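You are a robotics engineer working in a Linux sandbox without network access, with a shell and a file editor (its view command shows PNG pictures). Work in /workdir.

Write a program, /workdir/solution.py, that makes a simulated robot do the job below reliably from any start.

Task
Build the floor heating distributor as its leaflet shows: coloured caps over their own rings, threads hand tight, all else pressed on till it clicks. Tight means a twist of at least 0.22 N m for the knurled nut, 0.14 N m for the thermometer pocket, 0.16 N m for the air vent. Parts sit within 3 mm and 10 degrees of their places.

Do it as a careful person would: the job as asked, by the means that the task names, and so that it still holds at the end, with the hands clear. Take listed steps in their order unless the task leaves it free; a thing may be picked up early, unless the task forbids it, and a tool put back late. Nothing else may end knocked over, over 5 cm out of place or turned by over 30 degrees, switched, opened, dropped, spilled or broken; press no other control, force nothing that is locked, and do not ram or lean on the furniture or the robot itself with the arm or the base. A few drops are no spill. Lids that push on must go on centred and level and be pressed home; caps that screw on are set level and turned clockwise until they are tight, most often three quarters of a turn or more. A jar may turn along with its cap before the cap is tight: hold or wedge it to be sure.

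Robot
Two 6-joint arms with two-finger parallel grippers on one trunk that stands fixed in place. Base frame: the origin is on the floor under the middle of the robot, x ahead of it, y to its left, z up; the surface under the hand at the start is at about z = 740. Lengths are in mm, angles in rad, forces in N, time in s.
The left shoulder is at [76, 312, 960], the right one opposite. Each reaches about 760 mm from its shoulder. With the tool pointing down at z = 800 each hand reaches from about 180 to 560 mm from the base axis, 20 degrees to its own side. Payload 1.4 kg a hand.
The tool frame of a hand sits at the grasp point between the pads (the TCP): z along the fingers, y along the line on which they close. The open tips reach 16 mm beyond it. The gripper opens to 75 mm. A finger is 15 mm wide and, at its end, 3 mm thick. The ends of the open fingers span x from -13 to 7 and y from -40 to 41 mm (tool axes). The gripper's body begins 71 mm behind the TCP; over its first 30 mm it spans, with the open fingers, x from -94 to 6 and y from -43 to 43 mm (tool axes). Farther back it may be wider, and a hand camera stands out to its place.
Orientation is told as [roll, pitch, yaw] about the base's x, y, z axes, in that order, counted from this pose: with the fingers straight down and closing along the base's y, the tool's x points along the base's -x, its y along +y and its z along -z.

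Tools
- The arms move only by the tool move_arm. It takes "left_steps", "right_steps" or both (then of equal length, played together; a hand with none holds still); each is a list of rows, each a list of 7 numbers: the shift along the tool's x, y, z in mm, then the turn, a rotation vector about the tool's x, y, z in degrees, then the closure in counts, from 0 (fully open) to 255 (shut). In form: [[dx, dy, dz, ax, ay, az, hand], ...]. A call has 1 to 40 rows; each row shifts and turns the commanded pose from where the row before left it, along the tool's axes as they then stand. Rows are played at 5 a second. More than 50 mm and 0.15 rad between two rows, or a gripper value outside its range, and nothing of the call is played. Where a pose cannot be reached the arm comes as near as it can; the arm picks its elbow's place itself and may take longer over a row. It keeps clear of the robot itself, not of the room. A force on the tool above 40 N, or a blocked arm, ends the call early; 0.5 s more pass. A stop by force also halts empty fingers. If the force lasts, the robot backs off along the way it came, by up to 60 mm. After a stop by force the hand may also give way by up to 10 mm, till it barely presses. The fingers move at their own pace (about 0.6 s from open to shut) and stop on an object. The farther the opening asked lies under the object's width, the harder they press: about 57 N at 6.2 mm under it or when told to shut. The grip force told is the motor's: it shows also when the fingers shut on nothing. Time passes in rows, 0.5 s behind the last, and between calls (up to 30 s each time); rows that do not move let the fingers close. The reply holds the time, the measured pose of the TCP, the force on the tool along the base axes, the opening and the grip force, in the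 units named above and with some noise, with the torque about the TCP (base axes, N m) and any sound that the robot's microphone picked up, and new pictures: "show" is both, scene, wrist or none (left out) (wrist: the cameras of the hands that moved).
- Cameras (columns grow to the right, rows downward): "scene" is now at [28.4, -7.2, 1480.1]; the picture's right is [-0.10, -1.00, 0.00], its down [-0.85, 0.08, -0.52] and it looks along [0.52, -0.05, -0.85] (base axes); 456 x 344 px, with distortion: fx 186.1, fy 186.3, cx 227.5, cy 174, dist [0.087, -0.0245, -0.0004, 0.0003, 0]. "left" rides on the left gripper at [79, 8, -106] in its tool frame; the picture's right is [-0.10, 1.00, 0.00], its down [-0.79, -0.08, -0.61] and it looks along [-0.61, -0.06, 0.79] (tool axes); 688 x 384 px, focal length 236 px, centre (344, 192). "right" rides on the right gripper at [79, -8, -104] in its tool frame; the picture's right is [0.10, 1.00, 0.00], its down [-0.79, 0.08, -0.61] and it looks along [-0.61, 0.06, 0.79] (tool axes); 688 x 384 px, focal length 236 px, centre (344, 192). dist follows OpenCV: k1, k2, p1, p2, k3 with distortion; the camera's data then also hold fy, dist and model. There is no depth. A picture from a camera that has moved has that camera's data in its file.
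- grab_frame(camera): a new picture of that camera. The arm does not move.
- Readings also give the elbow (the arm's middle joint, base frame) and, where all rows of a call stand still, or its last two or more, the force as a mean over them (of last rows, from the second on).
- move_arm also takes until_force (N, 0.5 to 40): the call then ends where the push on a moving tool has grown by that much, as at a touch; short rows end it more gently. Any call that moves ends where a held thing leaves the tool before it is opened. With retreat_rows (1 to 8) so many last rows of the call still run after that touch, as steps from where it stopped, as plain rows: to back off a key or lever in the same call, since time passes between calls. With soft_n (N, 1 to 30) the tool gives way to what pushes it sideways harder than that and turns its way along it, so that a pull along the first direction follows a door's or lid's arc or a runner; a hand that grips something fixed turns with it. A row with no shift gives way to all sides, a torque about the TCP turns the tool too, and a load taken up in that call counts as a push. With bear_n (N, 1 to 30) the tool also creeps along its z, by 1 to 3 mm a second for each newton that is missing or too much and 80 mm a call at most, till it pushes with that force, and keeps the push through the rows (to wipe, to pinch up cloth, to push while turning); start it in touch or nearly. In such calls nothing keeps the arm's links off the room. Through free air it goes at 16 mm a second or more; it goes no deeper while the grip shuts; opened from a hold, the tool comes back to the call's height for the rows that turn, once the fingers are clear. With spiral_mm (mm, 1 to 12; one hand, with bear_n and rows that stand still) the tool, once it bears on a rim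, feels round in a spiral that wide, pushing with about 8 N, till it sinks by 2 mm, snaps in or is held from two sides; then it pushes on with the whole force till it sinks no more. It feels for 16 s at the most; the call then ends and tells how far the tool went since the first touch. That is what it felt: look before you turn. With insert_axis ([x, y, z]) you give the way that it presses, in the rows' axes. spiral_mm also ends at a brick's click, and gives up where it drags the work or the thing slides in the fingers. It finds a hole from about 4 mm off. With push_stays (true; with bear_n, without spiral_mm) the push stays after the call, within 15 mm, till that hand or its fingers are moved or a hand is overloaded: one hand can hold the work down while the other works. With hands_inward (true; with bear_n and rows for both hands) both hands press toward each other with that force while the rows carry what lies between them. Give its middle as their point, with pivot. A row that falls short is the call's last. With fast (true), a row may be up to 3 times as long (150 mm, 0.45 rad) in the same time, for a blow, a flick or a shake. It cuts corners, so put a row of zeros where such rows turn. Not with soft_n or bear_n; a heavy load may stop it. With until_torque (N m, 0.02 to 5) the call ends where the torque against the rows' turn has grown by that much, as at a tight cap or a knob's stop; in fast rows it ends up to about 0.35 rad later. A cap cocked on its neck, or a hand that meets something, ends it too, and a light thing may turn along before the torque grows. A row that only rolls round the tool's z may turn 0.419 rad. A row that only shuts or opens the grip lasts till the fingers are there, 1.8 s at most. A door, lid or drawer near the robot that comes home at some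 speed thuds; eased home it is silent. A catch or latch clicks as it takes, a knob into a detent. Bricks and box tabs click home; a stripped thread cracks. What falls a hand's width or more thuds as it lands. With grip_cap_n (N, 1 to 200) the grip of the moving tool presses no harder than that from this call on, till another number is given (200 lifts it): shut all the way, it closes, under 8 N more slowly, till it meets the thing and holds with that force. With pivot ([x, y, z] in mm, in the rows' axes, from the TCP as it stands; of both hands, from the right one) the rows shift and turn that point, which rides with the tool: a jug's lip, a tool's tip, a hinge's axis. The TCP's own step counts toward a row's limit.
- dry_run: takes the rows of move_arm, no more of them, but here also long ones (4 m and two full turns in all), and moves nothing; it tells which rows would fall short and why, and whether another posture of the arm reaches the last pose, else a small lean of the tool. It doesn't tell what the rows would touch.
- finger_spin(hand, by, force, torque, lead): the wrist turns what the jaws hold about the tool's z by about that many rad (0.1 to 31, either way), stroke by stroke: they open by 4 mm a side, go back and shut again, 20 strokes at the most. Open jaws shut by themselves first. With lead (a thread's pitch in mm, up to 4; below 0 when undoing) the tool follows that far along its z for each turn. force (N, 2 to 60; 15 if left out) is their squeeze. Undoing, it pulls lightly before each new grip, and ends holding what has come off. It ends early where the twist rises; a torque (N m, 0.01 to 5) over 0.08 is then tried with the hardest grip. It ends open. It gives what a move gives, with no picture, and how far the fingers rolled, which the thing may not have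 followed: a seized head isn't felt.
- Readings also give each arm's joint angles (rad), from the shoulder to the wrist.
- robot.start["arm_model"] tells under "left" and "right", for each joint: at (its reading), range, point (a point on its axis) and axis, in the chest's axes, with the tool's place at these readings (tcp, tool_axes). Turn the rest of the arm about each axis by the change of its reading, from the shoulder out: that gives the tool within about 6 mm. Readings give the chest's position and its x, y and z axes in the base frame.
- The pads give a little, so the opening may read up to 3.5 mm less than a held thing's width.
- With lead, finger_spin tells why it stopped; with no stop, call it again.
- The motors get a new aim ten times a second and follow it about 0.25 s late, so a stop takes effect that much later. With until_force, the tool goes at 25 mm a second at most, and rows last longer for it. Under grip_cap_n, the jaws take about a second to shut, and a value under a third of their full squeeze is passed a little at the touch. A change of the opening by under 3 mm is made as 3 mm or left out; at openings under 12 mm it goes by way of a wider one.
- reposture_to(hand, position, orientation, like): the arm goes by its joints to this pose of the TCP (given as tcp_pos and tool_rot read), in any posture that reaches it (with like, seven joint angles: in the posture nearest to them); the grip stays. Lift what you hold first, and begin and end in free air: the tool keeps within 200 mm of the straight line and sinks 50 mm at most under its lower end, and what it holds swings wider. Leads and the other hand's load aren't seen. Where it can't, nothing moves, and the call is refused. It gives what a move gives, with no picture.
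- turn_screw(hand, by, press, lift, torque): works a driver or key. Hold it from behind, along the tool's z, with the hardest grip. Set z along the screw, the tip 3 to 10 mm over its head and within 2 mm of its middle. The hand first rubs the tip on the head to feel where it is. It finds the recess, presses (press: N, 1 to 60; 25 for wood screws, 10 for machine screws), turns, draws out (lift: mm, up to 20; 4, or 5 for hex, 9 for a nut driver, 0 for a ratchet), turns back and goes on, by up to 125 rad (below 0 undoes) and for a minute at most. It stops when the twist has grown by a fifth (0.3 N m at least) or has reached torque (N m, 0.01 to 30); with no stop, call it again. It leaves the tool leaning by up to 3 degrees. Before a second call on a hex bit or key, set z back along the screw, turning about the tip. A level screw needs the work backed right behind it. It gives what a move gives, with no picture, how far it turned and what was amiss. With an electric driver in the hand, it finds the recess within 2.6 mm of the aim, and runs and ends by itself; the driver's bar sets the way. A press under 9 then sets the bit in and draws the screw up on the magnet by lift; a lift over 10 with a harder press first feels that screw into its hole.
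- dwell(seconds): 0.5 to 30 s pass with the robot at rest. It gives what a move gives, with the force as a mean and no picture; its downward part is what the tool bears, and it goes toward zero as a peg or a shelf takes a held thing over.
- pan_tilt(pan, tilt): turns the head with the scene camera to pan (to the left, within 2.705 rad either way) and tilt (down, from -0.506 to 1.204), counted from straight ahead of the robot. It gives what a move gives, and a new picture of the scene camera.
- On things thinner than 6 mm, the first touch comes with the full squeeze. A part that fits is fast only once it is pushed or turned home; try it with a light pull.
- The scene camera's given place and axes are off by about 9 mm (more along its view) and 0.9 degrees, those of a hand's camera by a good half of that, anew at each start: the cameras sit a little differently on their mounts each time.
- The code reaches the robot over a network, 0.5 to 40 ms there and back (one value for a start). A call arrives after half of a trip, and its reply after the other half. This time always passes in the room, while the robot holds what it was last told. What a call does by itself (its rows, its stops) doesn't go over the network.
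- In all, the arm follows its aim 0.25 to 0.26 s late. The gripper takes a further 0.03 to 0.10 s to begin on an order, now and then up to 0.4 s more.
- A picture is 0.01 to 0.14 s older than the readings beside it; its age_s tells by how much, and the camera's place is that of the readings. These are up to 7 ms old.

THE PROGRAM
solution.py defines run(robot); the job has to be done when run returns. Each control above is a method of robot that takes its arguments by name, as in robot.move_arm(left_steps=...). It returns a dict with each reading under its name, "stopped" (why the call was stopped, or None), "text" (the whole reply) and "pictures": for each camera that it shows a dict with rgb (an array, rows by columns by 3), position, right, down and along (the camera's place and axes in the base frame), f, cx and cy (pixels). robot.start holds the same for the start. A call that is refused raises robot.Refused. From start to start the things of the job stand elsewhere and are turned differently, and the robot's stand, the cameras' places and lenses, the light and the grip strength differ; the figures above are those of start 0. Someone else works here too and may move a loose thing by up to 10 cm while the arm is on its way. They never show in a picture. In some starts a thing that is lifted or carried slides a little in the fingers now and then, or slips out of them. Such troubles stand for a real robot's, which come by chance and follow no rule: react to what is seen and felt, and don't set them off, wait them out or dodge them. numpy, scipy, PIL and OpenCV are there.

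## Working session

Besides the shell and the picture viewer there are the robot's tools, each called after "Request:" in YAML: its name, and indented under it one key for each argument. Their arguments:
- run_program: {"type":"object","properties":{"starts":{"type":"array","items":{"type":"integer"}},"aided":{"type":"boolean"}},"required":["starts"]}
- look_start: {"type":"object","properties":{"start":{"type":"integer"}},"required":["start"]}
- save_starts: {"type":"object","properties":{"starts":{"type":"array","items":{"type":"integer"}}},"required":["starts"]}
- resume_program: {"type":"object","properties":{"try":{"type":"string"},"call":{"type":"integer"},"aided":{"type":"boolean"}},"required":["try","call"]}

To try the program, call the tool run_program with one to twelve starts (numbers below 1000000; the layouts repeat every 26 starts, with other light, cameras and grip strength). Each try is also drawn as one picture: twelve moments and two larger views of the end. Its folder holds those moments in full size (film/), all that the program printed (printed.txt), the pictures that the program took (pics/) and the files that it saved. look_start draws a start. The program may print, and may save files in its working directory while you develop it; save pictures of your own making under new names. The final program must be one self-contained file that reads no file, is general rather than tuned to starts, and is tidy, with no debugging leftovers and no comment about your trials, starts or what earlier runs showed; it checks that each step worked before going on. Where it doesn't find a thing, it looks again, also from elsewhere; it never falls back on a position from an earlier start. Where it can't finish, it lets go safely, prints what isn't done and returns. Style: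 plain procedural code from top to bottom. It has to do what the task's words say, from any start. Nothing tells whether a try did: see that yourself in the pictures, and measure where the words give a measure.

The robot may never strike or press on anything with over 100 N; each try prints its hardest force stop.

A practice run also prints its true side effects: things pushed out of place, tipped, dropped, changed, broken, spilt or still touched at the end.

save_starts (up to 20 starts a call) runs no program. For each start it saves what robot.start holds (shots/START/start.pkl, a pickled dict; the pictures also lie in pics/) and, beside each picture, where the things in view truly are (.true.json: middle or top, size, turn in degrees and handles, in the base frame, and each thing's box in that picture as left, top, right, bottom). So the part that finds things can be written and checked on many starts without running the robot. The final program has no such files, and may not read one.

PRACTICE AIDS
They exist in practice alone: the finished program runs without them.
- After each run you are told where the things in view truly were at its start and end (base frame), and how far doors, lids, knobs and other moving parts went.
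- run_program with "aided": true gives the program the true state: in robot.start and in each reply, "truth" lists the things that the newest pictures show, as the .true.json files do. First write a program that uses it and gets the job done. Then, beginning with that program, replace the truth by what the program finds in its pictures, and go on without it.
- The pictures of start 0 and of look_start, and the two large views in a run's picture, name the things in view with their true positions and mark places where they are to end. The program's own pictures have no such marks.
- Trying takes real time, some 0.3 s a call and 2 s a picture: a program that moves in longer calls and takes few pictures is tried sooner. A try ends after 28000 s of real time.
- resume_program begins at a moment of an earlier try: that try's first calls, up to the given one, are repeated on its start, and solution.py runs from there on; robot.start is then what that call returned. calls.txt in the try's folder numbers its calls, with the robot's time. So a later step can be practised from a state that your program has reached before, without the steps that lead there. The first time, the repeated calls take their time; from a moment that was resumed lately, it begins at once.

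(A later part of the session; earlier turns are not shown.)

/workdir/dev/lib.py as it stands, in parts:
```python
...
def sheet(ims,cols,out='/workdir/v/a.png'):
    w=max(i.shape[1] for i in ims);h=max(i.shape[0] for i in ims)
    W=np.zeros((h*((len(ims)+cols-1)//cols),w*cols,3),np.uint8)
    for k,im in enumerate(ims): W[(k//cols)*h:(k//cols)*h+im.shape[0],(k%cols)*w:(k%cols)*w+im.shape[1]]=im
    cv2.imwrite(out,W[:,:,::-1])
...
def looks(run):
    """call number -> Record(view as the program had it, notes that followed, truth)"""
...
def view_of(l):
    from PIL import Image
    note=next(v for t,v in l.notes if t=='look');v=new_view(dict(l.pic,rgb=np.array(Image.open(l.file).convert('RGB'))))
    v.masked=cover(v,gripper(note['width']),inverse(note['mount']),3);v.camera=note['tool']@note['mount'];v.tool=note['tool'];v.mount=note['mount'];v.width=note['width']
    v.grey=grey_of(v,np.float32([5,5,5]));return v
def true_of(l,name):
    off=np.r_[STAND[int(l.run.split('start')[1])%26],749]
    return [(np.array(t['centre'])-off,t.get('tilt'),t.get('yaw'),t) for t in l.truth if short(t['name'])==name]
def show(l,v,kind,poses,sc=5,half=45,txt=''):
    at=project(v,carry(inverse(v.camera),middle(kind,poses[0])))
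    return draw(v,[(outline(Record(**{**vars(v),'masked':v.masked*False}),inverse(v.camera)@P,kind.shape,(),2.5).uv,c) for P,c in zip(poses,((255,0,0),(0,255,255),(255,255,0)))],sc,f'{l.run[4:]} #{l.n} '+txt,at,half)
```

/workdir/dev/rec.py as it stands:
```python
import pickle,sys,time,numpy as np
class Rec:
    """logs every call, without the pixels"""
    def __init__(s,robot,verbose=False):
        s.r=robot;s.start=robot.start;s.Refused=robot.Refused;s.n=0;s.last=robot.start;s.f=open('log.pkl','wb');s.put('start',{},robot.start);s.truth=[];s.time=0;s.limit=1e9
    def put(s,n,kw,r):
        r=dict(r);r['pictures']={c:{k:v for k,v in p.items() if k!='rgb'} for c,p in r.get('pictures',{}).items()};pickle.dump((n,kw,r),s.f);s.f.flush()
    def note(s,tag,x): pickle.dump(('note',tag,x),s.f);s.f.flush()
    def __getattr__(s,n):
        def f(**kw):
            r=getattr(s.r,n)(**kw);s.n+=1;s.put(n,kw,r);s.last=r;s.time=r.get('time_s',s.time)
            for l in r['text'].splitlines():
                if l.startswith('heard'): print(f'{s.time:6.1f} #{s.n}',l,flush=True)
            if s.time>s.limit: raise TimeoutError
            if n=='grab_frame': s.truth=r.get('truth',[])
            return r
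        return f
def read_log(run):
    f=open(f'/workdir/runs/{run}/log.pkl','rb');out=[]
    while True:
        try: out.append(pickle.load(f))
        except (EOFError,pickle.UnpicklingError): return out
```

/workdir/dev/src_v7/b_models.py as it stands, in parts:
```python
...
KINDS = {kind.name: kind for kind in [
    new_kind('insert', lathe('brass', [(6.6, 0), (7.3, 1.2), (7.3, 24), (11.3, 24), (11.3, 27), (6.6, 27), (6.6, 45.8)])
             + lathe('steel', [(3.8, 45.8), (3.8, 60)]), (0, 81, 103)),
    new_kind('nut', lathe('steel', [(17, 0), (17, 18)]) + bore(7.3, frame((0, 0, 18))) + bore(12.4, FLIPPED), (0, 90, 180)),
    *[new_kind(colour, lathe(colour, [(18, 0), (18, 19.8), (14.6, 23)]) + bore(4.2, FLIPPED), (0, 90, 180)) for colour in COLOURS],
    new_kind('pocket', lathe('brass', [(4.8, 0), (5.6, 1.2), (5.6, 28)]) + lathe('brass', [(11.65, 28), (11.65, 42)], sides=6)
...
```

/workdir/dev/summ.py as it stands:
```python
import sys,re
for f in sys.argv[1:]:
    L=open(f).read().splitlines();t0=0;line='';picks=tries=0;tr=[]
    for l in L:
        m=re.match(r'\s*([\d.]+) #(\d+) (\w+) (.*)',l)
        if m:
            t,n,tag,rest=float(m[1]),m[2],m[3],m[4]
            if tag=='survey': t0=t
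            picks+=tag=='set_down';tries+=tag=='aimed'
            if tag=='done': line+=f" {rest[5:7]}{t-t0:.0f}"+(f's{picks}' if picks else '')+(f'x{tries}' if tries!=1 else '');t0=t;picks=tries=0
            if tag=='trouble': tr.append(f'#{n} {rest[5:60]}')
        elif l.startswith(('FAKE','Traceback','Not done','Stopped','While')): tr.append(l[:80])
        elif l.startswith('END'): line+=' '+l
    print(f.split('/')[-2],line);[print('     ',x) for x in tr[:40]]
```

```bash
cd /workdir; for d in runs/030_*; do echo "== $d: $(grep -c ' done ' $d/out.txt) $(tail -2 $d/out.txt | tr '\n' ' ')"; grep -E 'trouble|Trace|Error|thud|crack' $d/out.txt | cut -c1-140; done; python3 dev/summ.py runs/030_*/out.txt | tail -40; cat dev/ends.py
```

```text
== runs/030_start1014: 17 The distributor is built. END 1891.7 real 7446 cpu 91 
== runs/030_start1016: 17 The distributor is built. END 1849.3 real 7578 cpu 89 
 580.3 #350 trouble text=the part does not go in
 969.6 #517 trouble text=the part is not where it was
== runs/030_start1017: 17 The distributor is built. END 2044.6 real 7565 cpu 120 
1843.0 #949 trouble text=the part is not where it was
== runs/030_start1022: 17 The distributor is built. END 1887.3 real 6656 cpu 95 
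== runs/030_start1025: 17 The distributor is built. END 1754.8 real 6421 cpu 86 
1340.8 #683 trouble text=the part is not where it was
== runs/030_start1026: 17 The distributor is built. END 1943.8 real 7905 cpu 99 
 139.4 #81 trouble text=the jaws closed to 21 mm on a part of 13 mm
 184.7 #114 trouble text=the jaws closed to 0 mm on a part of 13 mm
 200.5 #119 trouble text=the part is not where it was
== runs/030_start1027: 17 The distributor is built. END 1956.9 real 8438 cpu 100 
1304.7 #686 trouble text=stopped in row 23 (left hand): the held thing left the tool; the commanded pose is now the measured one
1846.7 #965 heard: thud
1846.7 #965 trouble text=stopped in row 24 (right hand): the held thing left the tool; the commanded pose is now the measured one
== runs/030_start1028: 17 The distributor is built. END 1838.5 real 6973 cpu 92 
 880.8 #437 trouble text=stopped in row 5 (right hand): the held thing left the tool; the commanded pose is now the measured one
1468.8 #754 heard: thud
1468.8 #754 trouble text=stopped in row 8 (right hand): the held thing left the tool; the commanded pose is now the measured one
== runs/030_start1029: 17 The distributor is built. END 2085.1 real 7944 cpu 107 
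 514.7 #281 trouble text=stopped in row 1 (left hand): the held thing left the tool; the commanded pose is now the measured one
1849.2 #961 trouble text=the part does not go in
== runs/030_start1030: 17 The distributor is built. END 1753.5 real 6324 cpu 84 
== runs/030_start1031: 17 The distributor is built. END 2040.9 real 7280 cpu 129 
 293.1 #167 trouble text=stopped in row 5 (left hand): the held thing left the tool; the commanded pose is now the measured one
 299.2 #172 trouble text=the part cannot be taken
 305.4 #176 trouble text=the part cannot be taken
 312.8 #181 trouble text=the part cannot be taken
 318.7 #185 trouble text=the part cannot be taken
 324.8 #189 trouble text=the part cannot be taken
 330.9 #193 trouble text=the part cannot be taken
 337.2 #197 trouble text=the part cannot be taken
 343.6 #201 trouble text=the part cannot be taken
 349.5 #205 trouble text=the part cannot be taken
 456.6 #268 trouble text=the part is not where it was
== runs/030_start1032: 17 The distributor is built. END 1851.2 real 6894 cpu 97 
1018.5 #514 trouble text=the part is not where it was
1590.7 #828 trouble text=the part is not in its seat
030_start1014  in55 in35 in68s1 in73s1 nu233s1 nu226 nu208 nu168 re47 ye71s1 gr38 bl39x2 po179 ve202s1 di47 ti62 ha67s1 END 1891.7 real 7446 cpu 91
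030_start1016  in59 in33 in33 in65s1 nu208x2 nu295s1x11 nu196 nu210 re38 ye35 gr35 bl42 po197 ve157 di53x2 ti52 ha68s1 END 1849.3 real 7578 cpu 89
      #350 the part does not go in
      #517 the part is not where it was
030_start1017  in64 in69s1 in74s1 in73s1 nu235x2 nu208 nu183 nu214x2 re40 ye81s1 gr41 bl35 po210s1 ve213s1 di98s1 ti57 ha75s1 END 2044.6 real 7565 cpu 120
      #949 the part is not where it was
030_start1022  in61 in49x2 in77s1 in74s1 nu220s1 nu229 nu196 nu179 re46 ye46 gr37 bl37 po215s1 ve164 di50 ti56 ha73s1 END 1887.3 real 6656 cpu 95
030_start1025  in60 in31 in43 in40 nu180x2 nu197 nu209 nu158 re37 ye33 gr46x3 bl45 po180 ve177 di80s1 ti57x2 ha107s1x6 END 1754.8 real 6421 cpu 86
      #683 the part is not where it was
030_start1026  in59 in46 in82 in85s1x2 nu207s1 nu208 nu213x2 nu208x5 re44 ye42x2 gr43 bl32 po220s1 ve163 di44 ti94s1 ha82s1x3 END 1943.8 real 7905 cpu 99
      #81 the jaws closed to 21 mm on a part of 13 mm
      #114 the jaws closed to 0 mm on a part of 13 mm
      #119 the part is not where it was
030_start1027  in61 in40 in30 in70s1 nu259x5 nu196 nu204 nu152 re35 ye58x2 gr41 bl34 po237s1 ve194s1 di44 ti98s1x2 ha126s2x3 END 1956.9 real 8438 cpu 100
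      #686 stopped in row 23 (left hand): the held thing left the 
      #965 stopped in row 24 (right hand): the held thing left the
030_start1028  in61 in32 in36 in45x2 nu204 nu220 nu200 nu199 re39 ye41 gr37 bl34 po206s1 ve221s1 di67x4 ti52 ha72s1 END 1838.5 real 6973 cpu 92
      #437 stopped in row 5 (right hand): the held thing left the 
      #754 stopped in row 8 (right hand): the held thing left the 
030_start1029  in60 in33 in36 in38 nu220s1 nu271s1 nu202 nu183 re39 ye36 gr35 bl45 po226s1 ve170 di277s2x18 ti56 ha83s1 END 2085.1 real 7944 cpu 107
      #281 stopped in row 1 (left hand): the held thing left the t
      #961 the part does not go in
030_start1030  in58 in35 in48 in48x2 nu196 nu203x4 nu159 nu178 re42 ye44 gr32 bl36 po198s1 ve186s1 di82x6 ti59 ha72s1 END 1753.5 real 6324 cpu 84
030_start1031  in64 in67s1 in74s1 in148s1 nu290s1 nu223 nu194 nu184 re50 ye43 gr33 bl34 po222s1 ve164 di48 ti55 ha74s1 END 2040.9 real 7280 cpu 129
      #167 stopped in row 5 (left hand): the held thing left the t
      #172 the part cannot be taken
      #176 the part cannot be taken
      #181 the part cannot be taken
      #185 the part cannot be taken
      #189 the part cannot be taken
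      #193 the part cannot be taken
      #197 the part cannot be taken
      #201 the part cannot be taken
      #205 the part cannot be taken
      #268 the part is not where it was
030_start1032  in58 in34 in32 in36 nu152 nu168 nu206x4 nu178x2 re43 ye33 gr55 bl44 po208s1 ve158 di204s1x8 ti52 ha112s1x6 END 1851.2 real 6894 cpu 97
      #514 the part is not where it was
      #828 the part is not in its seat
import sys,glob,json,re,os,numpy as np,cv2
ST=[(690,-65),(640,-15),(590,35),(690,-115),(640,85),(690,-15),(640,35),(640,-65),(690,-65),(640,-65),(690,-115),(590,35),(640,35),(640,-65),(640,-15),(640,85),(590,-65),(690,-65),(590,85),(640,-115),(590,-65),(640,35),(690,-65),(590,-65),(640,35),(640,-15)]
tiles=[]
for d in sorted(glob.glob(f'/workdir/runs/{sys.argv[1]}_*')):
    s=int(d.split('start')[1]);x,y=ST[s%26]
    pics=sorted((f for f in glob.glob(d+'/pics/*.json') if 'scene' not in f),key=lambda f:-int(os.path.basename(f).split('_')[0]))
    for name,P in (('tip',(x,y-155,850)),('handle',(x,y+218,821))):
        for f in pics:
            c=json.load(open(f));c=c.get('camera',c) if isinstance(c.get('camera'),dict) else c
            v=np.array(P)-c['position'];z=v@c['along']
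            if z<=0 or np.linalg.norm(v)>215: continue
            u,w=c['cx']+c['f']*(v@c['right'])/z,c['cy']+c['f']*(v@c['down'])/z
            if 60<u<628 and 40<w<344: break
        im=cv2.copyMakeBorder(cv2.imread(f[:-4]+'png'),100,100,100,100,cv2.BORDER_CONSTANT)
        t=cv2.resize(im[int(w)+100-70:int(w)+100+70,int(u)+100-70:int(u)+100+70],(240,240),interpolation=cv2.INTER_CUBIC)[::-1,::-1].copy()
        cv2.putText(t,f'{s} {name} #{os.path.basename(f)[:-5]}',(3,14),0,0.45,(0,255,255),1);tiles.append(t)
tiles+=[np.zeros_like(tiles[0])]*(-len(tiles)%6)
cv2.imwrite('/workdir/v/a.png',np.vstack([np.hstack(tiles[i:i+6]) for i in range(0,len(tiles),6)]))
```

```bash
cd /workdir; awk '$1>270 && $1<420' runs/030_start1031/out.txt | cut -c1-230
```

```text
 273.8 #158 check_seat kind=insert mark=0.76 off=[-1.1  -0.21  0.4  -0.01  0.01 -0.1 ] TRUE-EST=[0.  0.  0.3] t0 y154.0
 273.8 #158 done kind=insert
 273.8 #158 grasp kind=insert arm=left cost=1.50 awkward=0.22 makeshift=False tool=[ 27.3 412.8  42.8]t129h3 width=13.20 pose=[ 34.8 412.8  -0.1]t1h70
 285.8 #161 see_again kind=insert own=0.87 mark=0.87 was=[ 34.8 412.8  -0.1]t1h70 pose=[ 36.8 413.2  -0.6]t1h10 sunk=-0.52 TRUE-EST=[-2.1 -0.2  0.6] t0 y-180.0
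 290.3 #165 close_on miss=[-0.36 -0.11 -0.5   0.   -0.   -0.  ] force=[0.3 0.5 0.9]
 293.1 #167 trouble text=stopped in row 5 (left hand): the held thing left the tool; the commanded pose is now the measured one
 298.3 #170 travel arm=left goal=[-84.8 408.4 100.5]t141h4 miss=[ 5.46 -0.42  3.29 -0.    0.01 -0.  ] rows=7 legs=1
 299.2 #172 search place=[ 30.2  413.18  10.  ] views=1 missing=[]
 299.2 #172 trouble text=the part cannot be taken
 305.4 #175 travel arm=left goal=[-81.8 408.  100.5]t141h4 miss=[-4.74  0.19 -3.63  0.   -0.01 -0.  ] rows=4 legs=1
 305.4 #176 search place=[ 33.18 412.63  10.  ] views=1 missing=[]
 305.4 #176 trouble text=the part cannot be taken
 311.9 #179 travel arm=left goal=[-84.4 407.9 100.5]t141h4 miss=[-5.53 -0.73 -3.01  0.   -0.01  0.  ] rows=4 legs=1
 312.8 #181 search place=[ 30.57 412.59  10.  ] views=1 missing=[]
 312.8 #181 trouble text=the part cannot be taken
 318.7 #185 search place=[ 32.49 412.66  10.  ] views=1 missing=[]
 318.7 #185 trouble text=the part cannot be taken
 324.8 #189 search place=[ 31.57 412.62  10.  ] views=1 missing=[]
 324.8 #189 trouble text=the part cannot be taken
 330.9 #193 search place=[ 31.27 412.55  10.  ] views=1 missing=[]
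 330.9 #193 trouble text=the part cannot be taken
 337.2 #197 search place=[ 32.44 412.64  10.  ] views=1 missing=[]
 337.2 #197 trouble text=the part cannot be taken
 343.6 #201 search place=[ 32.99 412.56  10.  ] views=1 missing=[]
 343.6 #201 trouble text=the part cannot be taken
 349.5 #205 search place=[ 33.6  412.56  10.  ] views=1 missing=[]
 349.5 #205 trouble text=the part cannot be taken
 355.8 #209 search place=[ 31.06 412.63  10.  ] views=1 missing=[]
 355.8 #209 grasp kind=insert arm=left cost=1.84 awkward=0.26 makeshift=False tool=[ 26.4 410.2  42.9]t129h19 width=13.20 pose=[ 33.4 412.7  -0. ]t0h-28
 360.6 #211 see_again kind=insert own=0.90 mark=0.90 was=[ 33.4 412.7  -0. ]t0h-28 pose=[ 35.  412.4   0.1]t0h-14 sunk=0.11 TRUE-EST=[-1.2  0.7 -0.1] t0 y171.0
 365.1 #215 close_on miss=[ 0.09  0.3  -0.49 -0.01 -0.    0.01] force=[-1.3  0.6  0.9]
 367.8 #218 see_hold kind=insert mark=0.77 loose=0.72 slid=False pose=[ 32.9 411.6  33.1]t2h-22 d=[ 0.16 -0.37  1.06] a=0.8 TRUE-EST=[-2.8  0.7  0.9] t1 y171.0
 367.8 #218 deliver seat=inf place=1.42
 367.8 #218 set_down kind=insert tool=[-316.5  268.3   34.5]t129h14 pose=[-308.  270.   -9.]t0h-43
 373.5 #220 see_hold kind=insert mark=0.74 loose=0.68 slid=False pose=[-309.3  271.1   17.3]t0h-80 d=[0.08 0.03 0.03] a=0.3 TRUE-EST=[ 0.3  1.  -1.3] t1 y168.0
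 379.9 #226 see_again kind=insert own=0.85 mark=0.85 was=[-305.9  269.7   -9. ]t0h-43 pose=[-305.6  270.    -7.8]t0h-2 sunk=1.22 TRUE-EST=[ 0.4  1.  -1.2] t0 y168.0
 379.9 #226 grasp kind=insert arm=right cost=0.16 awkward=0.05 makeshift=False tool=[-309.5  263.8   34.3]t132h56 width=13.20 pose=[-305.6  270.    -9. ]t0h-2
 392.7 #229 see_again kind=insert own=0.88 mark=0.88 was=[-305.6  270.    -9. ]t0h-2 pose=[-305.1  270.8   -8.3]t0h32 sunk=0.70 TRUE-EST=[-0.1  0.1 -0.7] t0 y168.0
 397.1 #233 close_on miss=[1.09 0.14 0.09 0.   0.   0.  ] force=[-2.1 -1.8  1. ]
 399.7 #236 see_hold kind=insert mark=0.78 loose=0.73 slid=False pose=[-306.3  268.9   26.1]t2h71 d=[-0.34  0.13  0.12] a=1.1 TRUE-EST=[-1.  -0.8 -0.1] t1 y169.0
 399.7 #236 deliver seat=0.13 place=inf
 399.7 #236 put_in kind=insert arm=right tool=[ -7.9 -94.7  88.3]t131h11
 405.9 #238 see_hold kind=insert mark=0.84 loose=0.79 slid=False pose=[ -1.5 -92.7  82.8]t0h17 d=[ 0.05 -0.07 -0.33] a=0.2 TRUE-EST=[-0.6 -0.3  0.2] t1 y121.0
 409.0 #241 aimed along=-1.25 across=0 mouth=[  0.  -93.   69.7] foot=[ -1.72 -93.95  71.87]
 410.8 #242 feel height=63.70 foot=[-0.37 -0.36 64.55] force=[-0.7 -0.2  0.5]
 412.1 #243 feel height=57.70 foot=[-0.46 -0.2  57.95] force=[0.3 0.4 0.5]
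 413.4 #244 feel height=51.70 foot=[-0.77  0.06 51.36] force=[2.  1.1 0.1]
 414.7 #245 feel height=45.70 foot=[-0.55 -0.45 47.14] force=[-1.4  0.   0.8]
 415.7 #246 feel height=43.70 foot=[-0.07 -0.56 45.55] force=[0.2 0.4 1.3]
 417.4 #247 push force=6 read=[0.6 0.4 7.4] moved=[-2.23 -0.7  -3.15] lag=[-0.03  0.68  0.46  5.66 -0.31 -0.13] off=[0.03 0.11 0.09 0.49 0.22 0.12] stop=None clicked=False
```

```bash
cd /workdir; awk '$1>1495 && $1<1700' runs/030_start1032/out.txt | grep -v ' push ' | cut -c1-210 | head -90
```

```text
1497.1 #750 see_hold kind=dial mark=0.63 loose=0.55 slid=False pose=[ 31.6 351.4  34.6]t2h70 d=[-0.52 -1.27  0.24] a=2.6 TRUE-EST=[-1.9 -0.3  0.5] t3 y155.0
1497.1 #750 deliver seat=0.55 place=inf
1497.1 #750 put_in kind=dial arm=left tool=[ -6.8 155.7  85.7]t150h-1
1500.6 #752 see_hold kind=dial mark=0.42 loose=0.34 slid=False pose=[ -1.1 156.   81.1]t0h-115 d=[ 0.03 -0.04  0.13] a=0.8 TRUE-EST=[-0.9  0.2 -0.1] t0 y135.0
1500.6 #752 axis_of kind=pocket mark=1.14 pose=[  0.  155.   27.9]t0h51 TRUE-EST=[-1.  -0.   0.1] t0 y85.0
1503.8 #755 aimed along=-0.61 across=0 mouth=[  0.05 155.06  69.4 ] foot=[ -1.01 155.    72.13]
1505.5 #756 feel height=63.40 foot=[ 2.7   0.28 67.9 ] force=[0.  0.2 7.3]
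1507.6 #759 see_hold kind=dial mark=0.46 loose=0.39 slid=False pose=[ -3.9 157.4  78.3]t4h-7 d=[0.36 0.06 0.12] a=4.2 TRUE-EST=[-2.8 -0.2  0.8] t6 y137.0
1507.6 #759 axis_of kind=pocket mark=1.06 pose=[  0.  155.1  28. ]t0h-11 TRUE-EST=[-1.  -0.1 -0. ] t0 y85.0
1511.0 #762 aimed along=-1.60 across=0 mouth=[  0.05 155.05  69.4 ] foot=[ -1.57 155.39  72.48]
1512.7 #763 feel height=63.40 foot=[-0.21  0.38 67.55] force=[0.1 0.5 7.7]
1514.8 #766 see_hold kind=dial mark=0.30 loose=0.22 slid=False pose=[ -1.6 156.9  78.4]t1h-25 d=[ 0.09  0.1  -0.11] a=0.8 TRUE-EST=[-2.7  0.2  0.6] t2 y137.0
1514.8 #766 axis_of kind=pocket mark=1.07 pose=[ -0.  155.   27.9]t0h9 TRUE-EST=[-1.  -0.   0.1] t0 y85.0
1518.0 #769 aimed along=-0.16 across=0 mouth=[  0.04 155.02  69.4 ] foot=[ -0.51 155.06  71.85]
1519.7 #770 feel height=63.40 foot=[ 0.71 -0.41 67.61] force=[-1.7  1.1  5. ]
1521.8 #773 see_hold kind=dial mark=0.31 loose=0.23 slid=False pose=[ -1.1 156.3  79. ]t0h-9 d=[0.07 0.07 0.03] a=0.4 TRUE-EST=[-2.1 -0.3  1. ] t2 y137.0
1521.8 #773 axis_of kind=pocket mark=1.07 pose=[  0. 155.  28.]t0h58 TRUE-EST=[-1. -0.  0.] t0 y85.0
1525.0 #776 aimed along=-1.19 across=1.30 mouth=[  0.02 155.06  69.4 ] foot=[ -0.83 156.31  73.54]
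1526.7 #777 feel height=63.40 foot=[-0.16  1.3  67.32] force=[-3.1 -0.2  7.9]
1528.8 #780 see_hold kind=dial mark=0.17 loose=0.15 slid=False pose=[  1.  157.1  82.2]t4h171 d=[-1.69 -0.04 -1.74] a=4.1 TRUE-EST=[-3.5  0.6 -1.2] t3 y137.0
1528.8 #780 axis_of kind=pocket mark=1.10 pose=[ -0. 155.  28.]t0h-6 TRUE-EST=[-1. -0.  0.] t0 y85.0
1532.2 #783 aimed along=-1.19 across=-1.30 mouth=[  0.03 155.03  69.4 ] foot=[ -2.15 154.25  71.42]
1533.9 #784 feel height=63.40 foot=[ 0.47 -1.23 68.62] force=[-1.5 -0.2 10.1]
1536.0 #787 see_hold kind=dial mark=0.36 loose=0.24 slid=True pose=[ -6.5 154.8  76. ]t9h-7 d=[ 1.96 -0.13  1.58] a=9.2 TRUE-EST=[-4.1  0.6  1.3] t12 y138.0
1536.0 #787 deliver seat=0.63 place=inf
1536.0 #787 put_in kind=dial arm=left tool=[-10.3 156.4  84.8]t140h-3
1537.9 #789 see_hold kind=dial mark=0.16 loose=0.08 slid=True pose=[  1.1 154.4  81.8]t8h175 d=[-2.79 -0.05 -2.34] a=8.2 TRUE-EST=[-4.3  0.4 -2.6] t3 y138.0
1537.9 #789 deliver seat=0.55 place=inf
1537.9 #789 put_in kind=dial arm=left tool=[ -7.9 156.4  82.5]t148h-2
1539.8 #791 see_hold kind=dial mark=0.32 loose=0.23 slid=True pose=[ -2.  155.2  77.6]t1h-12 d=[ 4.12 -0.08  2.84] a=0.8 TRUE-EST=[-3.2  0.9  2.4] t11 y138.0
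1539.8 #791 deliver seat=0.20 place=inf
1539.8 #791 put_in kind=dial arm=left tool=[ -6.2 156.3  87. ]t147h-3
1541.8 #793 see_hold kind=dial mark=0.31 loose=0.21 slid=False pose=[ -1.5 154.7  80.1]t1h-175 d=[ 0.32 -0.01 -0.01] a=1.1 TRUE-EST=[-3.2  0.3  2.9] t10 y138.0
1541.8 #793 axis_of kind=pocket mark=1.08 pose=[  0. 155.  28.]t0h119 TRUE-EST=[-1.  -0.1  0. ] t0 y85.0
1545.0 #796 aimed along=-0.71 across=0 mouth=[  0.02 155.06  69.4 ] foot=[ -0.93 155.68  72.36]
1546.8 #797 feel height=63.40 foot=[-0.03  0.18 66.04] force=[ 0.2 -0.9  7. ]
1548.1 #798 feel height=57.40 foot=[ 2.55 -0.17 64.33] force=[-1.5 -0.4 11.5]
1553.0 #800 wriggle was=[  2.55 154.83  64.33] foot=[ 18.61 152.55  55.45]
1556.3 #803 see_hold kind=dial mark=0.36 loose=0.23 slid=True pose=[  5.  154.2  84.2]t4h173 d=[-5.62  0.43 -2.8 ] a=4.6 TRUE-EST=[-14.3   1.6   2.9] t42 y133.0
1556.3 #803 deliver seat=0.49 place=inf
1556.3 #803 put_in kind=dial arm=left tool=[ -7.  156.3  82.6]t153h-3
1558.0 #805 see_hold kind=dial mark=0.41 loose=0.37 slid=False pose=[  0.8 155.3  81.8]t1h-23 d=[-0.04  0.04 -0.3 ] a=1.0 TRUE-EST=[-14.1   1.8   3.2] t46 y132.0
1558.0 #805 axis_of kind=pocket mark=0.75 pose=[  0.1 155.   27.8]t0h39 TRUE-EST=[-1.1 -0.   0.2] t0 y85.0
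1561.2 #808 aimed along=-0.51 across=0 mouth=[  0.09 155.03  69.4 ] foot=[ -0.2  154.68  73.11]
1562.9 #809 feel height=63.40 foot=[ 0.3   0.62 64.39] force=[-0.7  0.8  0.8]
1564.2 #810 feel height=57.40 foot=[ 0.1   0.48 58.29] force=[ 0.4 -0.1  0.3]
1565.6 #811 feel height=51.40 foot=[ 0.9  -0.26 53.47] force=[0.2 0.3 3. ]
1566.9 #812 feel height=45.40 foot=[ 0.74  0.17 51.84] force=[-0.8  0.5 11.3]
1571.6 #814 wriggle was=[  0.74 155.17  51.84] foot=[  0.26 153.96  49.32]
1585.3 #824 check_seat kind=dial mark=-0.14 off=[ 0.26  0.65  4.8  -0.02 -0.02  0.04] TRUE-EST=[-106.     7.   -38.4] t180 y28.0
1590.7 #828 check_seat kind=dial mark=-0.14 off=[ 0.32 -0.33  5.3  -0.    0.05  0.1 ] TRUE-EST=[-106.     7.   -38.4] t180 y28.0
1590.7 #828 trouble text=the part is not in its seat
1602.6 #836 search place=[  0. 155.  10.] views=3 missing=[]
1602.6 #836 grasp kind=dial arm=left cost=2.55 awkward=0.06 makeshift=False tool=[-113.6  162.2   31. ]t129h-7 width=5.40 pose=[-106.   161.4   44.1]t180h-97
1611.1 #838 see_again kind=dial own=0.47 mark=0.47 was=[-106.   161.4   44.1]t180h-97 pose=[-104.1  161.8   44.1]t179h-151 sunk=0.06 TRUE-EST=[-1.5  0.4 -0.1] t180 y28.0
1615.6 #842 close_on miss=[-0.75 -0.2  -0.3  -0.   -0.    0.  ] force=[0.2 0.1 0.6]
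1618.7 #845 see_hold kind=dial mark=0.51 loose=0.45 slid=False pose=[-107.3  160.7   82.2]t179h-39 d=[ 0.63 -0.47  0.15] a=2.3 TRUE-EST=[-1.   0.6 -0.2] t179 y28.0
1618.7 #845 deliver seat=inf place=2.28
1618.7 #845 set_down kind=dial tool=[-261.5  174.2   18.3]t139h90 pose=[-262.   162.    11.6]t90h90
1626.3 #847 see_hold kind=dial mark=0.63 loose=0.58 slid=False pose=[-261.9  161.5   39.8]t89h90 d=[0.   0.12 0.01] a=1.4 TRUE-EST=[-0.1  0.5 -0.1] t89 y1.0
1632.9 #853 see_again kind=dial own=0.62 mark=0.62 was=[-262.2  161.9   11.6]t90h90 pose=[-263.   161.5   11.8]t90h90 sunk=0.24 TRUE-EST=[0.8 0.5 0.2] t90 y0.0
1632.9 #853 grasp kind=dial arm=left cost=0.90 awkward=0.03 makeshift=False tool=[-262.7  203.8   19.2]t141h-91 width=41.40 pose=[-263.   161.5   11.6]t90h90
1640.6 #855 see_again kind=dial own=0.75 mark=0.75 was=[-263.   161.5   11.6]t90h90 pose=[-262.4  162.1   11.4]t89h90 sunk=-0.15 TRUE-EST=[ 0.4 -0.1  0.4] t90 y0.0
1645.1 #859 close_on miss=[-0.9  -0.24  0.09  0.   -0.   -0.  ] force=[-0.1 -1.8  0.7]
1648.3 #862 see_hold kind=dial mark=0.85 loose=0.75 slid=False pose=[-261.6  163.    49.6]t89h90 d=[-0.87 -0.13 -0.24] a=0.8 TRUE-EST=[-0.3  0.   0.8] t90 y0.0
1648.3 #862 deliver seat=0.71 place=inf
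1648.3 #862 put_in kind=dial arm=left tool=[ -6.5 155.7  80.8]t130h-5
1655.4 #864 see_hold kind=dial mark=0.31 loose=0.19 slid=False pose=[ -1.7 155.8  80.3]t0h26 d=[ 0.08  0.07 -0.2 ] a=0.2 TRUE-EST=[-1.3  0.2  0.7] t2 y-40.0
1655.4 #864 axis_of kind=pocket mark=1.19 pose=[ -0.1 155.1  27.9]t0h-14 TRUE-EST=[ 0.  -0.   0.1] t0 y85.0
1658.6 #867 aimed along=-1.29 across=0 mouth=[  0.   155.04  69.4 ] foot=[ -1.63 155.98  72.2 ]
1660.4 #868 feel height=63.40 foot=[ 0.8  -0.33 64.82] force=[ 1.7 -0.3  1.2]
1661.7 #869 feel height=57.40 foot=[ 1.72 -0.48 59.41] force=[-1.3  0.2  2.6]
1663.1 #870 feel height=51.40 foot=[ 1.63  0.24 56.31] force=[-4.7  0.7  7.6]
1668.2 #872 wriggle was=[  1.63 155.24  56.31] foot=[  1.97 156.58  46.03]
1677.5 #878 heard: snap
1682.7 #882 check_seat kind=dial mark=0.61 off=[-0.48 -0.31  2.01 -0.01  0.01 -0.17] TRUE-EST=[0.  0.  1.6] t1 y-41.0
1682.7 #882 done kind=dial
1682.7 #882 grasp kind=tip arm=right cost=1.19 awkward=0.40 makeshift=False tool=[ -98.5 -220.9   19.5]t144h-14 width=16.60 pose=[ -90.9 -222.8   -0.1]t0h17
1693.5 #885 see_again kind=tip own=0.81 mark=0.81 was=[ -90.9 -222.8   -0.1]t0h17 pose=[ -90.9 -222.6    0.2]t0h-160 sunk=0.31 TRUE-EST=[-1.1  0.6  0.3] t0 y59.0
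```

```bash
cd /workdir; awk '$1>1700 && $1<1960' runs/030_start1029/out.txt | grep -vE ' push |axis_of' | cut -c1-190 | sed 's/kind=dial //' | head -100
```

```text
1700.8 #849 feel height=57.40 foot=[ 1.13 -0.83 65.13] force=[-5.   1.1 11.2]
1705.7 #851 wriggle was=[  1.13 154.17  65.13] foot=[ 10.07 153.15  55.79]
1709.0 #854 see_hold mark=0.39 loose=0.19 slid=True pose=[ -2.4 153.7  79.4]t6h11 d=[ 0.96 -0.51  0.16] a=6.1 TRUE-EST=[-5.9  1.8  3.8] t15 y8.0
1709.0 #854 deliver seat=0.19 place=inf
1709.0 #854 put_in arm=left tool=[-10.1 156.   85.5]t145h-5
1710.7 #856 see_hold mark=0.23 loose=0.13 slid=True pose=[ -1.  152.6  75.8]t6h175 d=[ 3.99 -0.04  2.19] a=6.6 TRUE-EST=[-4.6  1.1  7.3] t9 y8.0
1710.7 #856 deliver seat=0.77 place=inf
1710.7 #856 put_in arm=left tool=[ -4.7 155.5  90.3]t151h-5
1712.8 #858 see_hold mark=0.42 loose=0.36 slid=True pose=[ -0.6 152.5  85.6]t6h18 d=[-3.89  0.81 -1.82] a=5.9 TRUE-EST=[-6.5  0.8  4.6] t16 y8.0
1712.8 #858 deliver seat=0.23 place=inf
1712.8 #858 put_in arm=left tool=[ -9.8 154.1  86. ]t146h-1
1714.5 #860 see_hold mark=0.27 loose=0.10 slid=False pose=[ -0.  154.9  76.7]t5h-145 d=[ 1.34 -1.    0.23] a=5.1 TRUE-EST=[-5.5  1.1  5.4] t11 y8.0
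1717.8 #863 aimed along=-0.76 across=0 mouth=[  0.28 155.07  69.4 ] foot=[ -0.9  155.01  71.56]
1719.6 #864 feel height=63.40 foot=[-0.21 -0.32 63.98] force=[ 1.6  0.2 -0.2]
1721.2 #865 feel height=57.40 foot=[-0.21  0.08 62.48] force=[ 1.6 -0.9  8. ]
1725.9 #867 wriggle was=[ -0.21 155.08  62.48] foot=[  7.53 152.86  56.87]
1729.2 #870 see_hold mark=0.40 loose=0.35 slid=False pose=[  0.9 153.1  81.1]t2h40 d=[-1.57  0.72 -0.67] a=2.3 TRUE-EST=[-10.5   1.4   6. ] t27 y9.0
1732.4 #873 aimed along=-1.63 across=0 mouth=[  0.3  155.09  69.4 ] foot=[ -2.17 154.63  70.6 ]
1734.0 #874 feel height=63.40 foot=[-0.82  0.08 64.92] force=[0.  0.7 0. ]
1735.5 #875 feel height=57.40 foot=[-0.63  0.86 59.35] force=[0.  0.3 0.6]
1737.1 #876 feel height=51.40 foot=[-1.52  0.47 52.63] force=[-2.2  0.4 -0.2]
1738.7 #877 feel height=45.40 foot=[-4.33  0.58 47.33] force=[ 0.9 -0.4  2.9]
1741.6 #880 see_hold mark=0.35 loose=0.30 slid=False pose=[  0.4 154.5  80.6]t2h-179 d=[ 1.11 -0.91  0.3 ] a=1.7 TRUE-EST=[-9.6  2.5  6.4] t26 y9.0
1744.8 #883 aimed along=-0.09 across=0 mouth=[  0.25 155.04  69.4 ] foot=[ -1.24 154.63  71.07]
1746.5 #884 feel height=63.40 foot=[ 2.34 -0.18 64.45] force=[-3.3 -0.2 -1.1]
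1748.1 #885 feel height=57.40 foot=[ 1.7   0.74 58.94] force=[ 0.9 -0.1  0.7]
1749.7 #886 feel height=51.40 foot=[-1.03  1.22 53.09] force=[1.2 0.3 1.6]
1751.2 #887 feel height=45.40 foot=[-3.2   1.11 49.31] force=[-3.  -0.2  3.7]
1755.9 #889 wriggle was=[ -3.2  156.11  49.31] foot=[ -6.75 154.84  42.37]
1759.2 #892 see_hold mark=0.40 loose=0.37 slid=False pose=[  1.7 154.3  80.4]t2h16 d=[-1.25  0.95 -0.24] a=1.9 TRUE-EST=[-10.4   1.5   5.6] t27 y9.0
1762.4 #895 aimed along=-1.02 across=1.30 mouth=[  0.26 155.03  69.4 ] foot=[ -0.09 156.1   73.69]
1764.2 #896 feel height=63.40 foot=[-0.95  2.19 64.02] force=[ 2.2  0.1 -0.4]
1765.7 #897 feel height=57.40 foot=[-0.45  2.57 58.68] force=[-0.4  0.5  0.9]
1767.3 #898 feel height=51.40 foot=[-0.92  1.74 53.2 ] force=[-4.7  0.5  0.8]
1768.8 #899 feel height=45.40 foot=[-4.    2.53 47.21] force=[ 1.9 -0.3  3.8]
1771.8 #902 see_hold mark=0.26 loose=0.22 slid=False pose=[  2.  153.2  83.4]t2h-178 d=[ 1.35 -0.89  0.28] a=1.8 TRUE-EST=[-9.2  1.8  6.6] t25 y9.0
1775.0 #905 aimed along=-1.10 across=-1.30 mouth=[  0.29 155.02  69.4 ] foot=[ -1.31 153.85  71.59]
1776.8 #906 feel height=63.40 foot=[-0.34 -1.79 64.  ] force=[-1.2 -0.3  0.7]
1778.3 #907 feel height=57.40 foot=[-0.35 -1.89 57.2 ] force=[ 0.  -0.1  0.9]
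1779.9 #908 feel height=51.40 foot=[-2.54 -0.36 51.31] force=[-4.7  1.4  2.6]
1781.5 #909 feel height=45.40 foot=[-5.7   0.55 45.02] force=[-5.2 -0.2  4.5]
1784.4 #912 see_hold mark=0.35 loose=0.29 slid=False pose=[  0.9 152.2  82.5]t2h-14 d=[-0.76 -0.05 -0.34] a=2.2 TRUE-EST=[-9.6  2.   6.5] t27 y9.0
1787.5 #915 aimed along=1.57 across=0 mouth=[  0.3  155.07  69.4 ] foot=[  1.5  154.59  71.96]
1789.3 #916 feel height=63.40 foot=[ 2.17 -1.35 65.28] force=[ 1.1  0.  -0.2]
1790.9 #917 feel height=57.40 foot=[ 1.18 -0.79 59.74] force=[-1.7  0.5  1.4]
1792.4 #918 feel height=51.40 foot=[-1.26 -0.41 53.65] force=[-1.9  0.3  3.9]
1794.0 #919 feel height=45.40 foot=[-4.77 -0.41 47.07] force=[ 0.4 -0.5  6.3]
1796.9 #922 see_hold mark=0.34 loose=0.29 slid=False pose=[  3.1 155.4  77.8]t3h-149 d=[ 0.34 -0.49  0.38] a=2.5 TRUE-EST=[-9.3  3.1  6.3] t25 y9.0
1800.2 #925 aimed along=-3.10 across=0 mouth=[  0.3 155.1  69.4] foot=[ -3.01 155.62  71.3 ]
1801.9 #926 feel height=63.40 foot=[-1.95 -0.14 65.97] force=[-1.4 -0.1  0.6]
1803.5 #927 feel height=57.40 foot=[-3.74  0.02 58.62] force=[ 2.8 -0.3 -0.1]
1805.0 #928 feel height=51.40 foot=[-4.68  0.42 52.55] force=[2.6 0.1 1.1]
1807.7 #931 see_hold mark=0.36 loose=0.25 slid=False pose=[  2.5 154.6  82.6]t2h101 d=[ 0.11  0.62 -0.04] a=2.0 TRUE-EST=[-9.4  1.7  6.4] t27 y8.0
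1810.9 #934 aimed along=0.36 across=1.80 mouth=[  0.36 155.05  69.4 ] foot=[  1.23 157.2   72.67]
1812.7 #935 feel height=63.40 foot=[ 0.31  0.26 63.89] force=[ 1.5 -0.2  0.2]
1814.2 #936 feel height=57.40 foot=[-0.03  1.18 58.08] force=[1.7 0.  0.4]
1815.8 #937 feel height=51.40 foot=[-1.16  0.53 53.39] force=[-1.5  0.1  3.5]
1817.3 #938 feel height=45.40 foot=[-4.05  1.47 47.59] force=[-0.8 -0.5  2.5]
1820.2 #941 see_hold mark=0.38 loose=0.28 slid=False pose=[  2.5 157.5  82.1]t2h-5 d=[-0.58 -0.01 -0.32] a=2.1 TRUE-EST=[-9.3  2.5  6. ] t27 y9.0
1823.5 #944 aimed along=0.37 across=-1.80 mouth=[  0.29 154.97  69.4 ] foot=[ -0.25 153.49  72.42]
1825.2 #945 feel height=63.40 foot=[ 0.89 -2.08 62.55] force=[ 2.2 -0.1 -0.2]
1826.8 #946 feel height=57.40 foot=[ 0.19 -2.19 57.86] force=[0.8 0.2 1.8]
1828.3 #947 feel height=51.40 foot=[-2.   -2.16 52.43] force=[-2.5  0.6  3.3]
1829.9 #948 feel height=45.40 foot=[-4.7  -1.61 46.53] force=[-3.5  0.   5.1]
1832.8 #951 see_hold mark=0.35 loose=0.31 slid=False pose=[  1.4 151.8  79.5]t3h165 d=[ 0.96 -0.07  0.36] a=2.3 TRUE-EST=[-9.4  2.   6.6] t25 y9.0
1836.1 #954 aimed along=3.09 across=0 mouth=[  0.25 155.15  69.4 ] foot=[  3.69 155.18  72.54]
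1837.8 #955 feel height=63.40 foot=[ 2.94  0.18 64.53] force=[ 1.6 -0.1  0. ]
1839.4 #956 feel height=57.40 foot=[ 3.77  0.25 60.56] force=[ 4.6 -1.2  5.1]
1841.0 #957 feel height=51.40 foot=[ 3.37  0.35 59.07] force=[-2.7  0.2  9.2]
1845.7 #959 wriggle was=[  3.37 155.35  59.07] foot=[ -6.79 154.82  42.26]
1849.2 #961 trouble text=the part does not go in
1850.5 #962 deliver seat=inf place=1.79
1850.5 #962 set_down tool=[-248.   142.    23.7]t150h-137 pose=[-275.5  114.5   -6.7]t60h45
1856.5 #964 see_hold mark=0.46 loose=0.61 slid=True pose=[-275.4  115.2   45.3]t88h44 d=[  4.76   1.16 -11.17] a=28.1 TRUE-EST=[ 1.5 -0.4 -3.2] t87 y120.0
1856.5 #964 deliver seat=inf place=1.71
1856.5 #964 set_down tool=[-254.9  192.6   19.4]t178h-147 pose=[-271.5  165.5   -6.7]t60h60
1859.0 #966 see_hold mark=0.72 loose=0.58 slid=False pose=[-270.3  163.6   19.1]t60h60 d=[ 0.39  0.21 -0.25] a=0.1 TRUE-EST=[ 1.8  1.8 -2. ] t60 y84.0
1865.4 #972 see_again own=0.54 mark=0.54 was=[-271.6  164.8   -6.7]t60h60 pose=[-272.3  166.2   -6.5]t60h59 sunk=0.14 TRUE-EST=[ 1.5  0.4 -0.4] t58 y81.0
1865.4 #972 grasp arm=left cost=0.61 awkward=0.02 makeshift=False tool=[-253.   198.5   22.9]t150h-121 width=41.40 pose=[-272.3  166.2   -6.7]t60h59
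1868.5 #974 see_again own=0.40 mark=0.40 was=[-272.3  166.2   -6.7]t60h59 pose=[-272.   166.4   -6.8]t59h59 sunk=-0.14 TRUE-EST=[ 1.3  0.4 -0.4] t58 y81.0
1873.0 #978 close_on miss=[ 0.31 -0.25 -0.97  0.    0.    0.  ] force=[-0.3  0.4  0.6]
1876.3 #981 see_hold mark=0.55 loose=0.51 slid=False pose=[-271.4  167.    29.4]t59h59 d=[0.66 0.03 0.43] a=0.5 TRUE-EST=[0.8 0.8 0.1] t58 y80.0
1876.3 #981 deliver seat=0.37 place=inf
1876.3 #981 put_in arm=left tool=[ -6.8 155.5  86.8]t151h-5
1882.0 #983 see_hold mark=0.35 loose=0.29 slid=False pose=[ -0.5 156.3  80.7]t1h-179 d=[0.08 0.04 0.19] a=1.3 TRUE-EST=[-2.1  0.7  1.3] t1 y7.0
1885.2 #986 aimed along=-0.59 across=0 mouth=[  0.27 154.94  69.4 ] foot=[  0.02 155.13  72.85]
1887.0 #987 feel height=63.40 foot=[ 0.35 -0.53 67.78] force=[1.1 0.2 7. ]
1889.1 #990 see_hold mark=0.39 loose=0.34 slid=False pose=[ -0.1 155.   79.4]t0h-85 d=[-0.04  0.06 -0.07] a=0.2 TRUE-EST=[-2.   1.1  1.6] t1 y7.0
1892.2 #993 aimed along=-1.54 across=0 mouth=[  0.32 155.01  69.4 ] foot=[ -1.58 155.29  72.01]
1894.0 #994 feel height=63.40 foot=[-1.5  -0.19 67.48] force=[ 2.8 -0.6  4.8]
1896.1 #997 see_hold mark=0.34 loose=0.29 slid=False pose=[  3.  154.4  84.8]t0h-175 d=[ 0.07 -0.02 -0.02] a=0.1 TRUE-EST=[-1.9  0.7  0.2] t1 y7.0
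1899.3 #1000 aimed along=0.04 across=0 mouth=[  0.34 155.08  69.4 ] foot=[  0.18 154.96  72.16]
1901.0 #1001 feel height=63.40 foot=[ 0.88  1.12 69.01] force=[ 1.2 -1.   7. ]
1903.1 #1004 see_hold mark=0.36 loose=0.31 slid=False pose=[  1.  154.5  79.8]t0h-25 d=[0.03 0.02 0.07] a=0.3 TRUE-EST=[-2.1  0.6  1.2] t1 y7.0
1906.3 #1007 aimed along=-0.94 across=1.30 mouth=[  0.33 155.09  69.4 ] foot=[ -0.01 156.35  74.16]
1908.1 #1008 feel height=63.40 foot=[-1.26  1.75 67.36] force=[ 1.2 -0.5  7.4]
1910.2 #1011 see_hold mark=0.35 loose=0.30 slid=False pose=[  2.3 154.3  83.2]t0h142 d=[-0.03 -0.01  0.1 ] a=0.1 TRUE-EST=[-2.2  0.7  0.8] t1 y7.0
1913.4 #1014 aimed along=-0.96 across=-1.30 mouth=[  0.32 155.1   69.4 ] foot=[ -0.56 153.81  70.2 ]
1915.0 #1015 feel height=63.40 foot=[-1.53 -0.31 67.95] force=[ 1.5 -0.3  5.7]
1917.1 #1018 see_hold mark=0.34 loose=0.29 slid=False pose=[  1.5 154.3  82.1]t0h148 d=[-0.03 -0.03 -0.01] a=0.1 TRUE-EST=[-2.4  0.6  0.9] t1 y7.0
```

```bash
cd /workdir/dev; cat > q6.py <<'E'
from lib import *
ims=[]
for run,ns in (('030_start1029',(845,854,858,870,902,951,983)),('030_start1032',(752,766,787,803,805))):
    L=looks(run)
    for n in ns:
        if n not in L: print('no',n);continue
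        l=L[n];v=view_of(l);nt=[x for t,x in l.notes if t=='see_hold']
        if not nt: continue
        P=nt[0]['pose'];k=KINDS['dial'];c,t,y,_=true_of(l,'dial')[0]
        ims.append(show(l,v,k,[P],4,48,f't{t} m{nt[0]["mark"]:.2f}'))
sheet(ims,4)
E
python3 q6.py
```

```text
no 845
```

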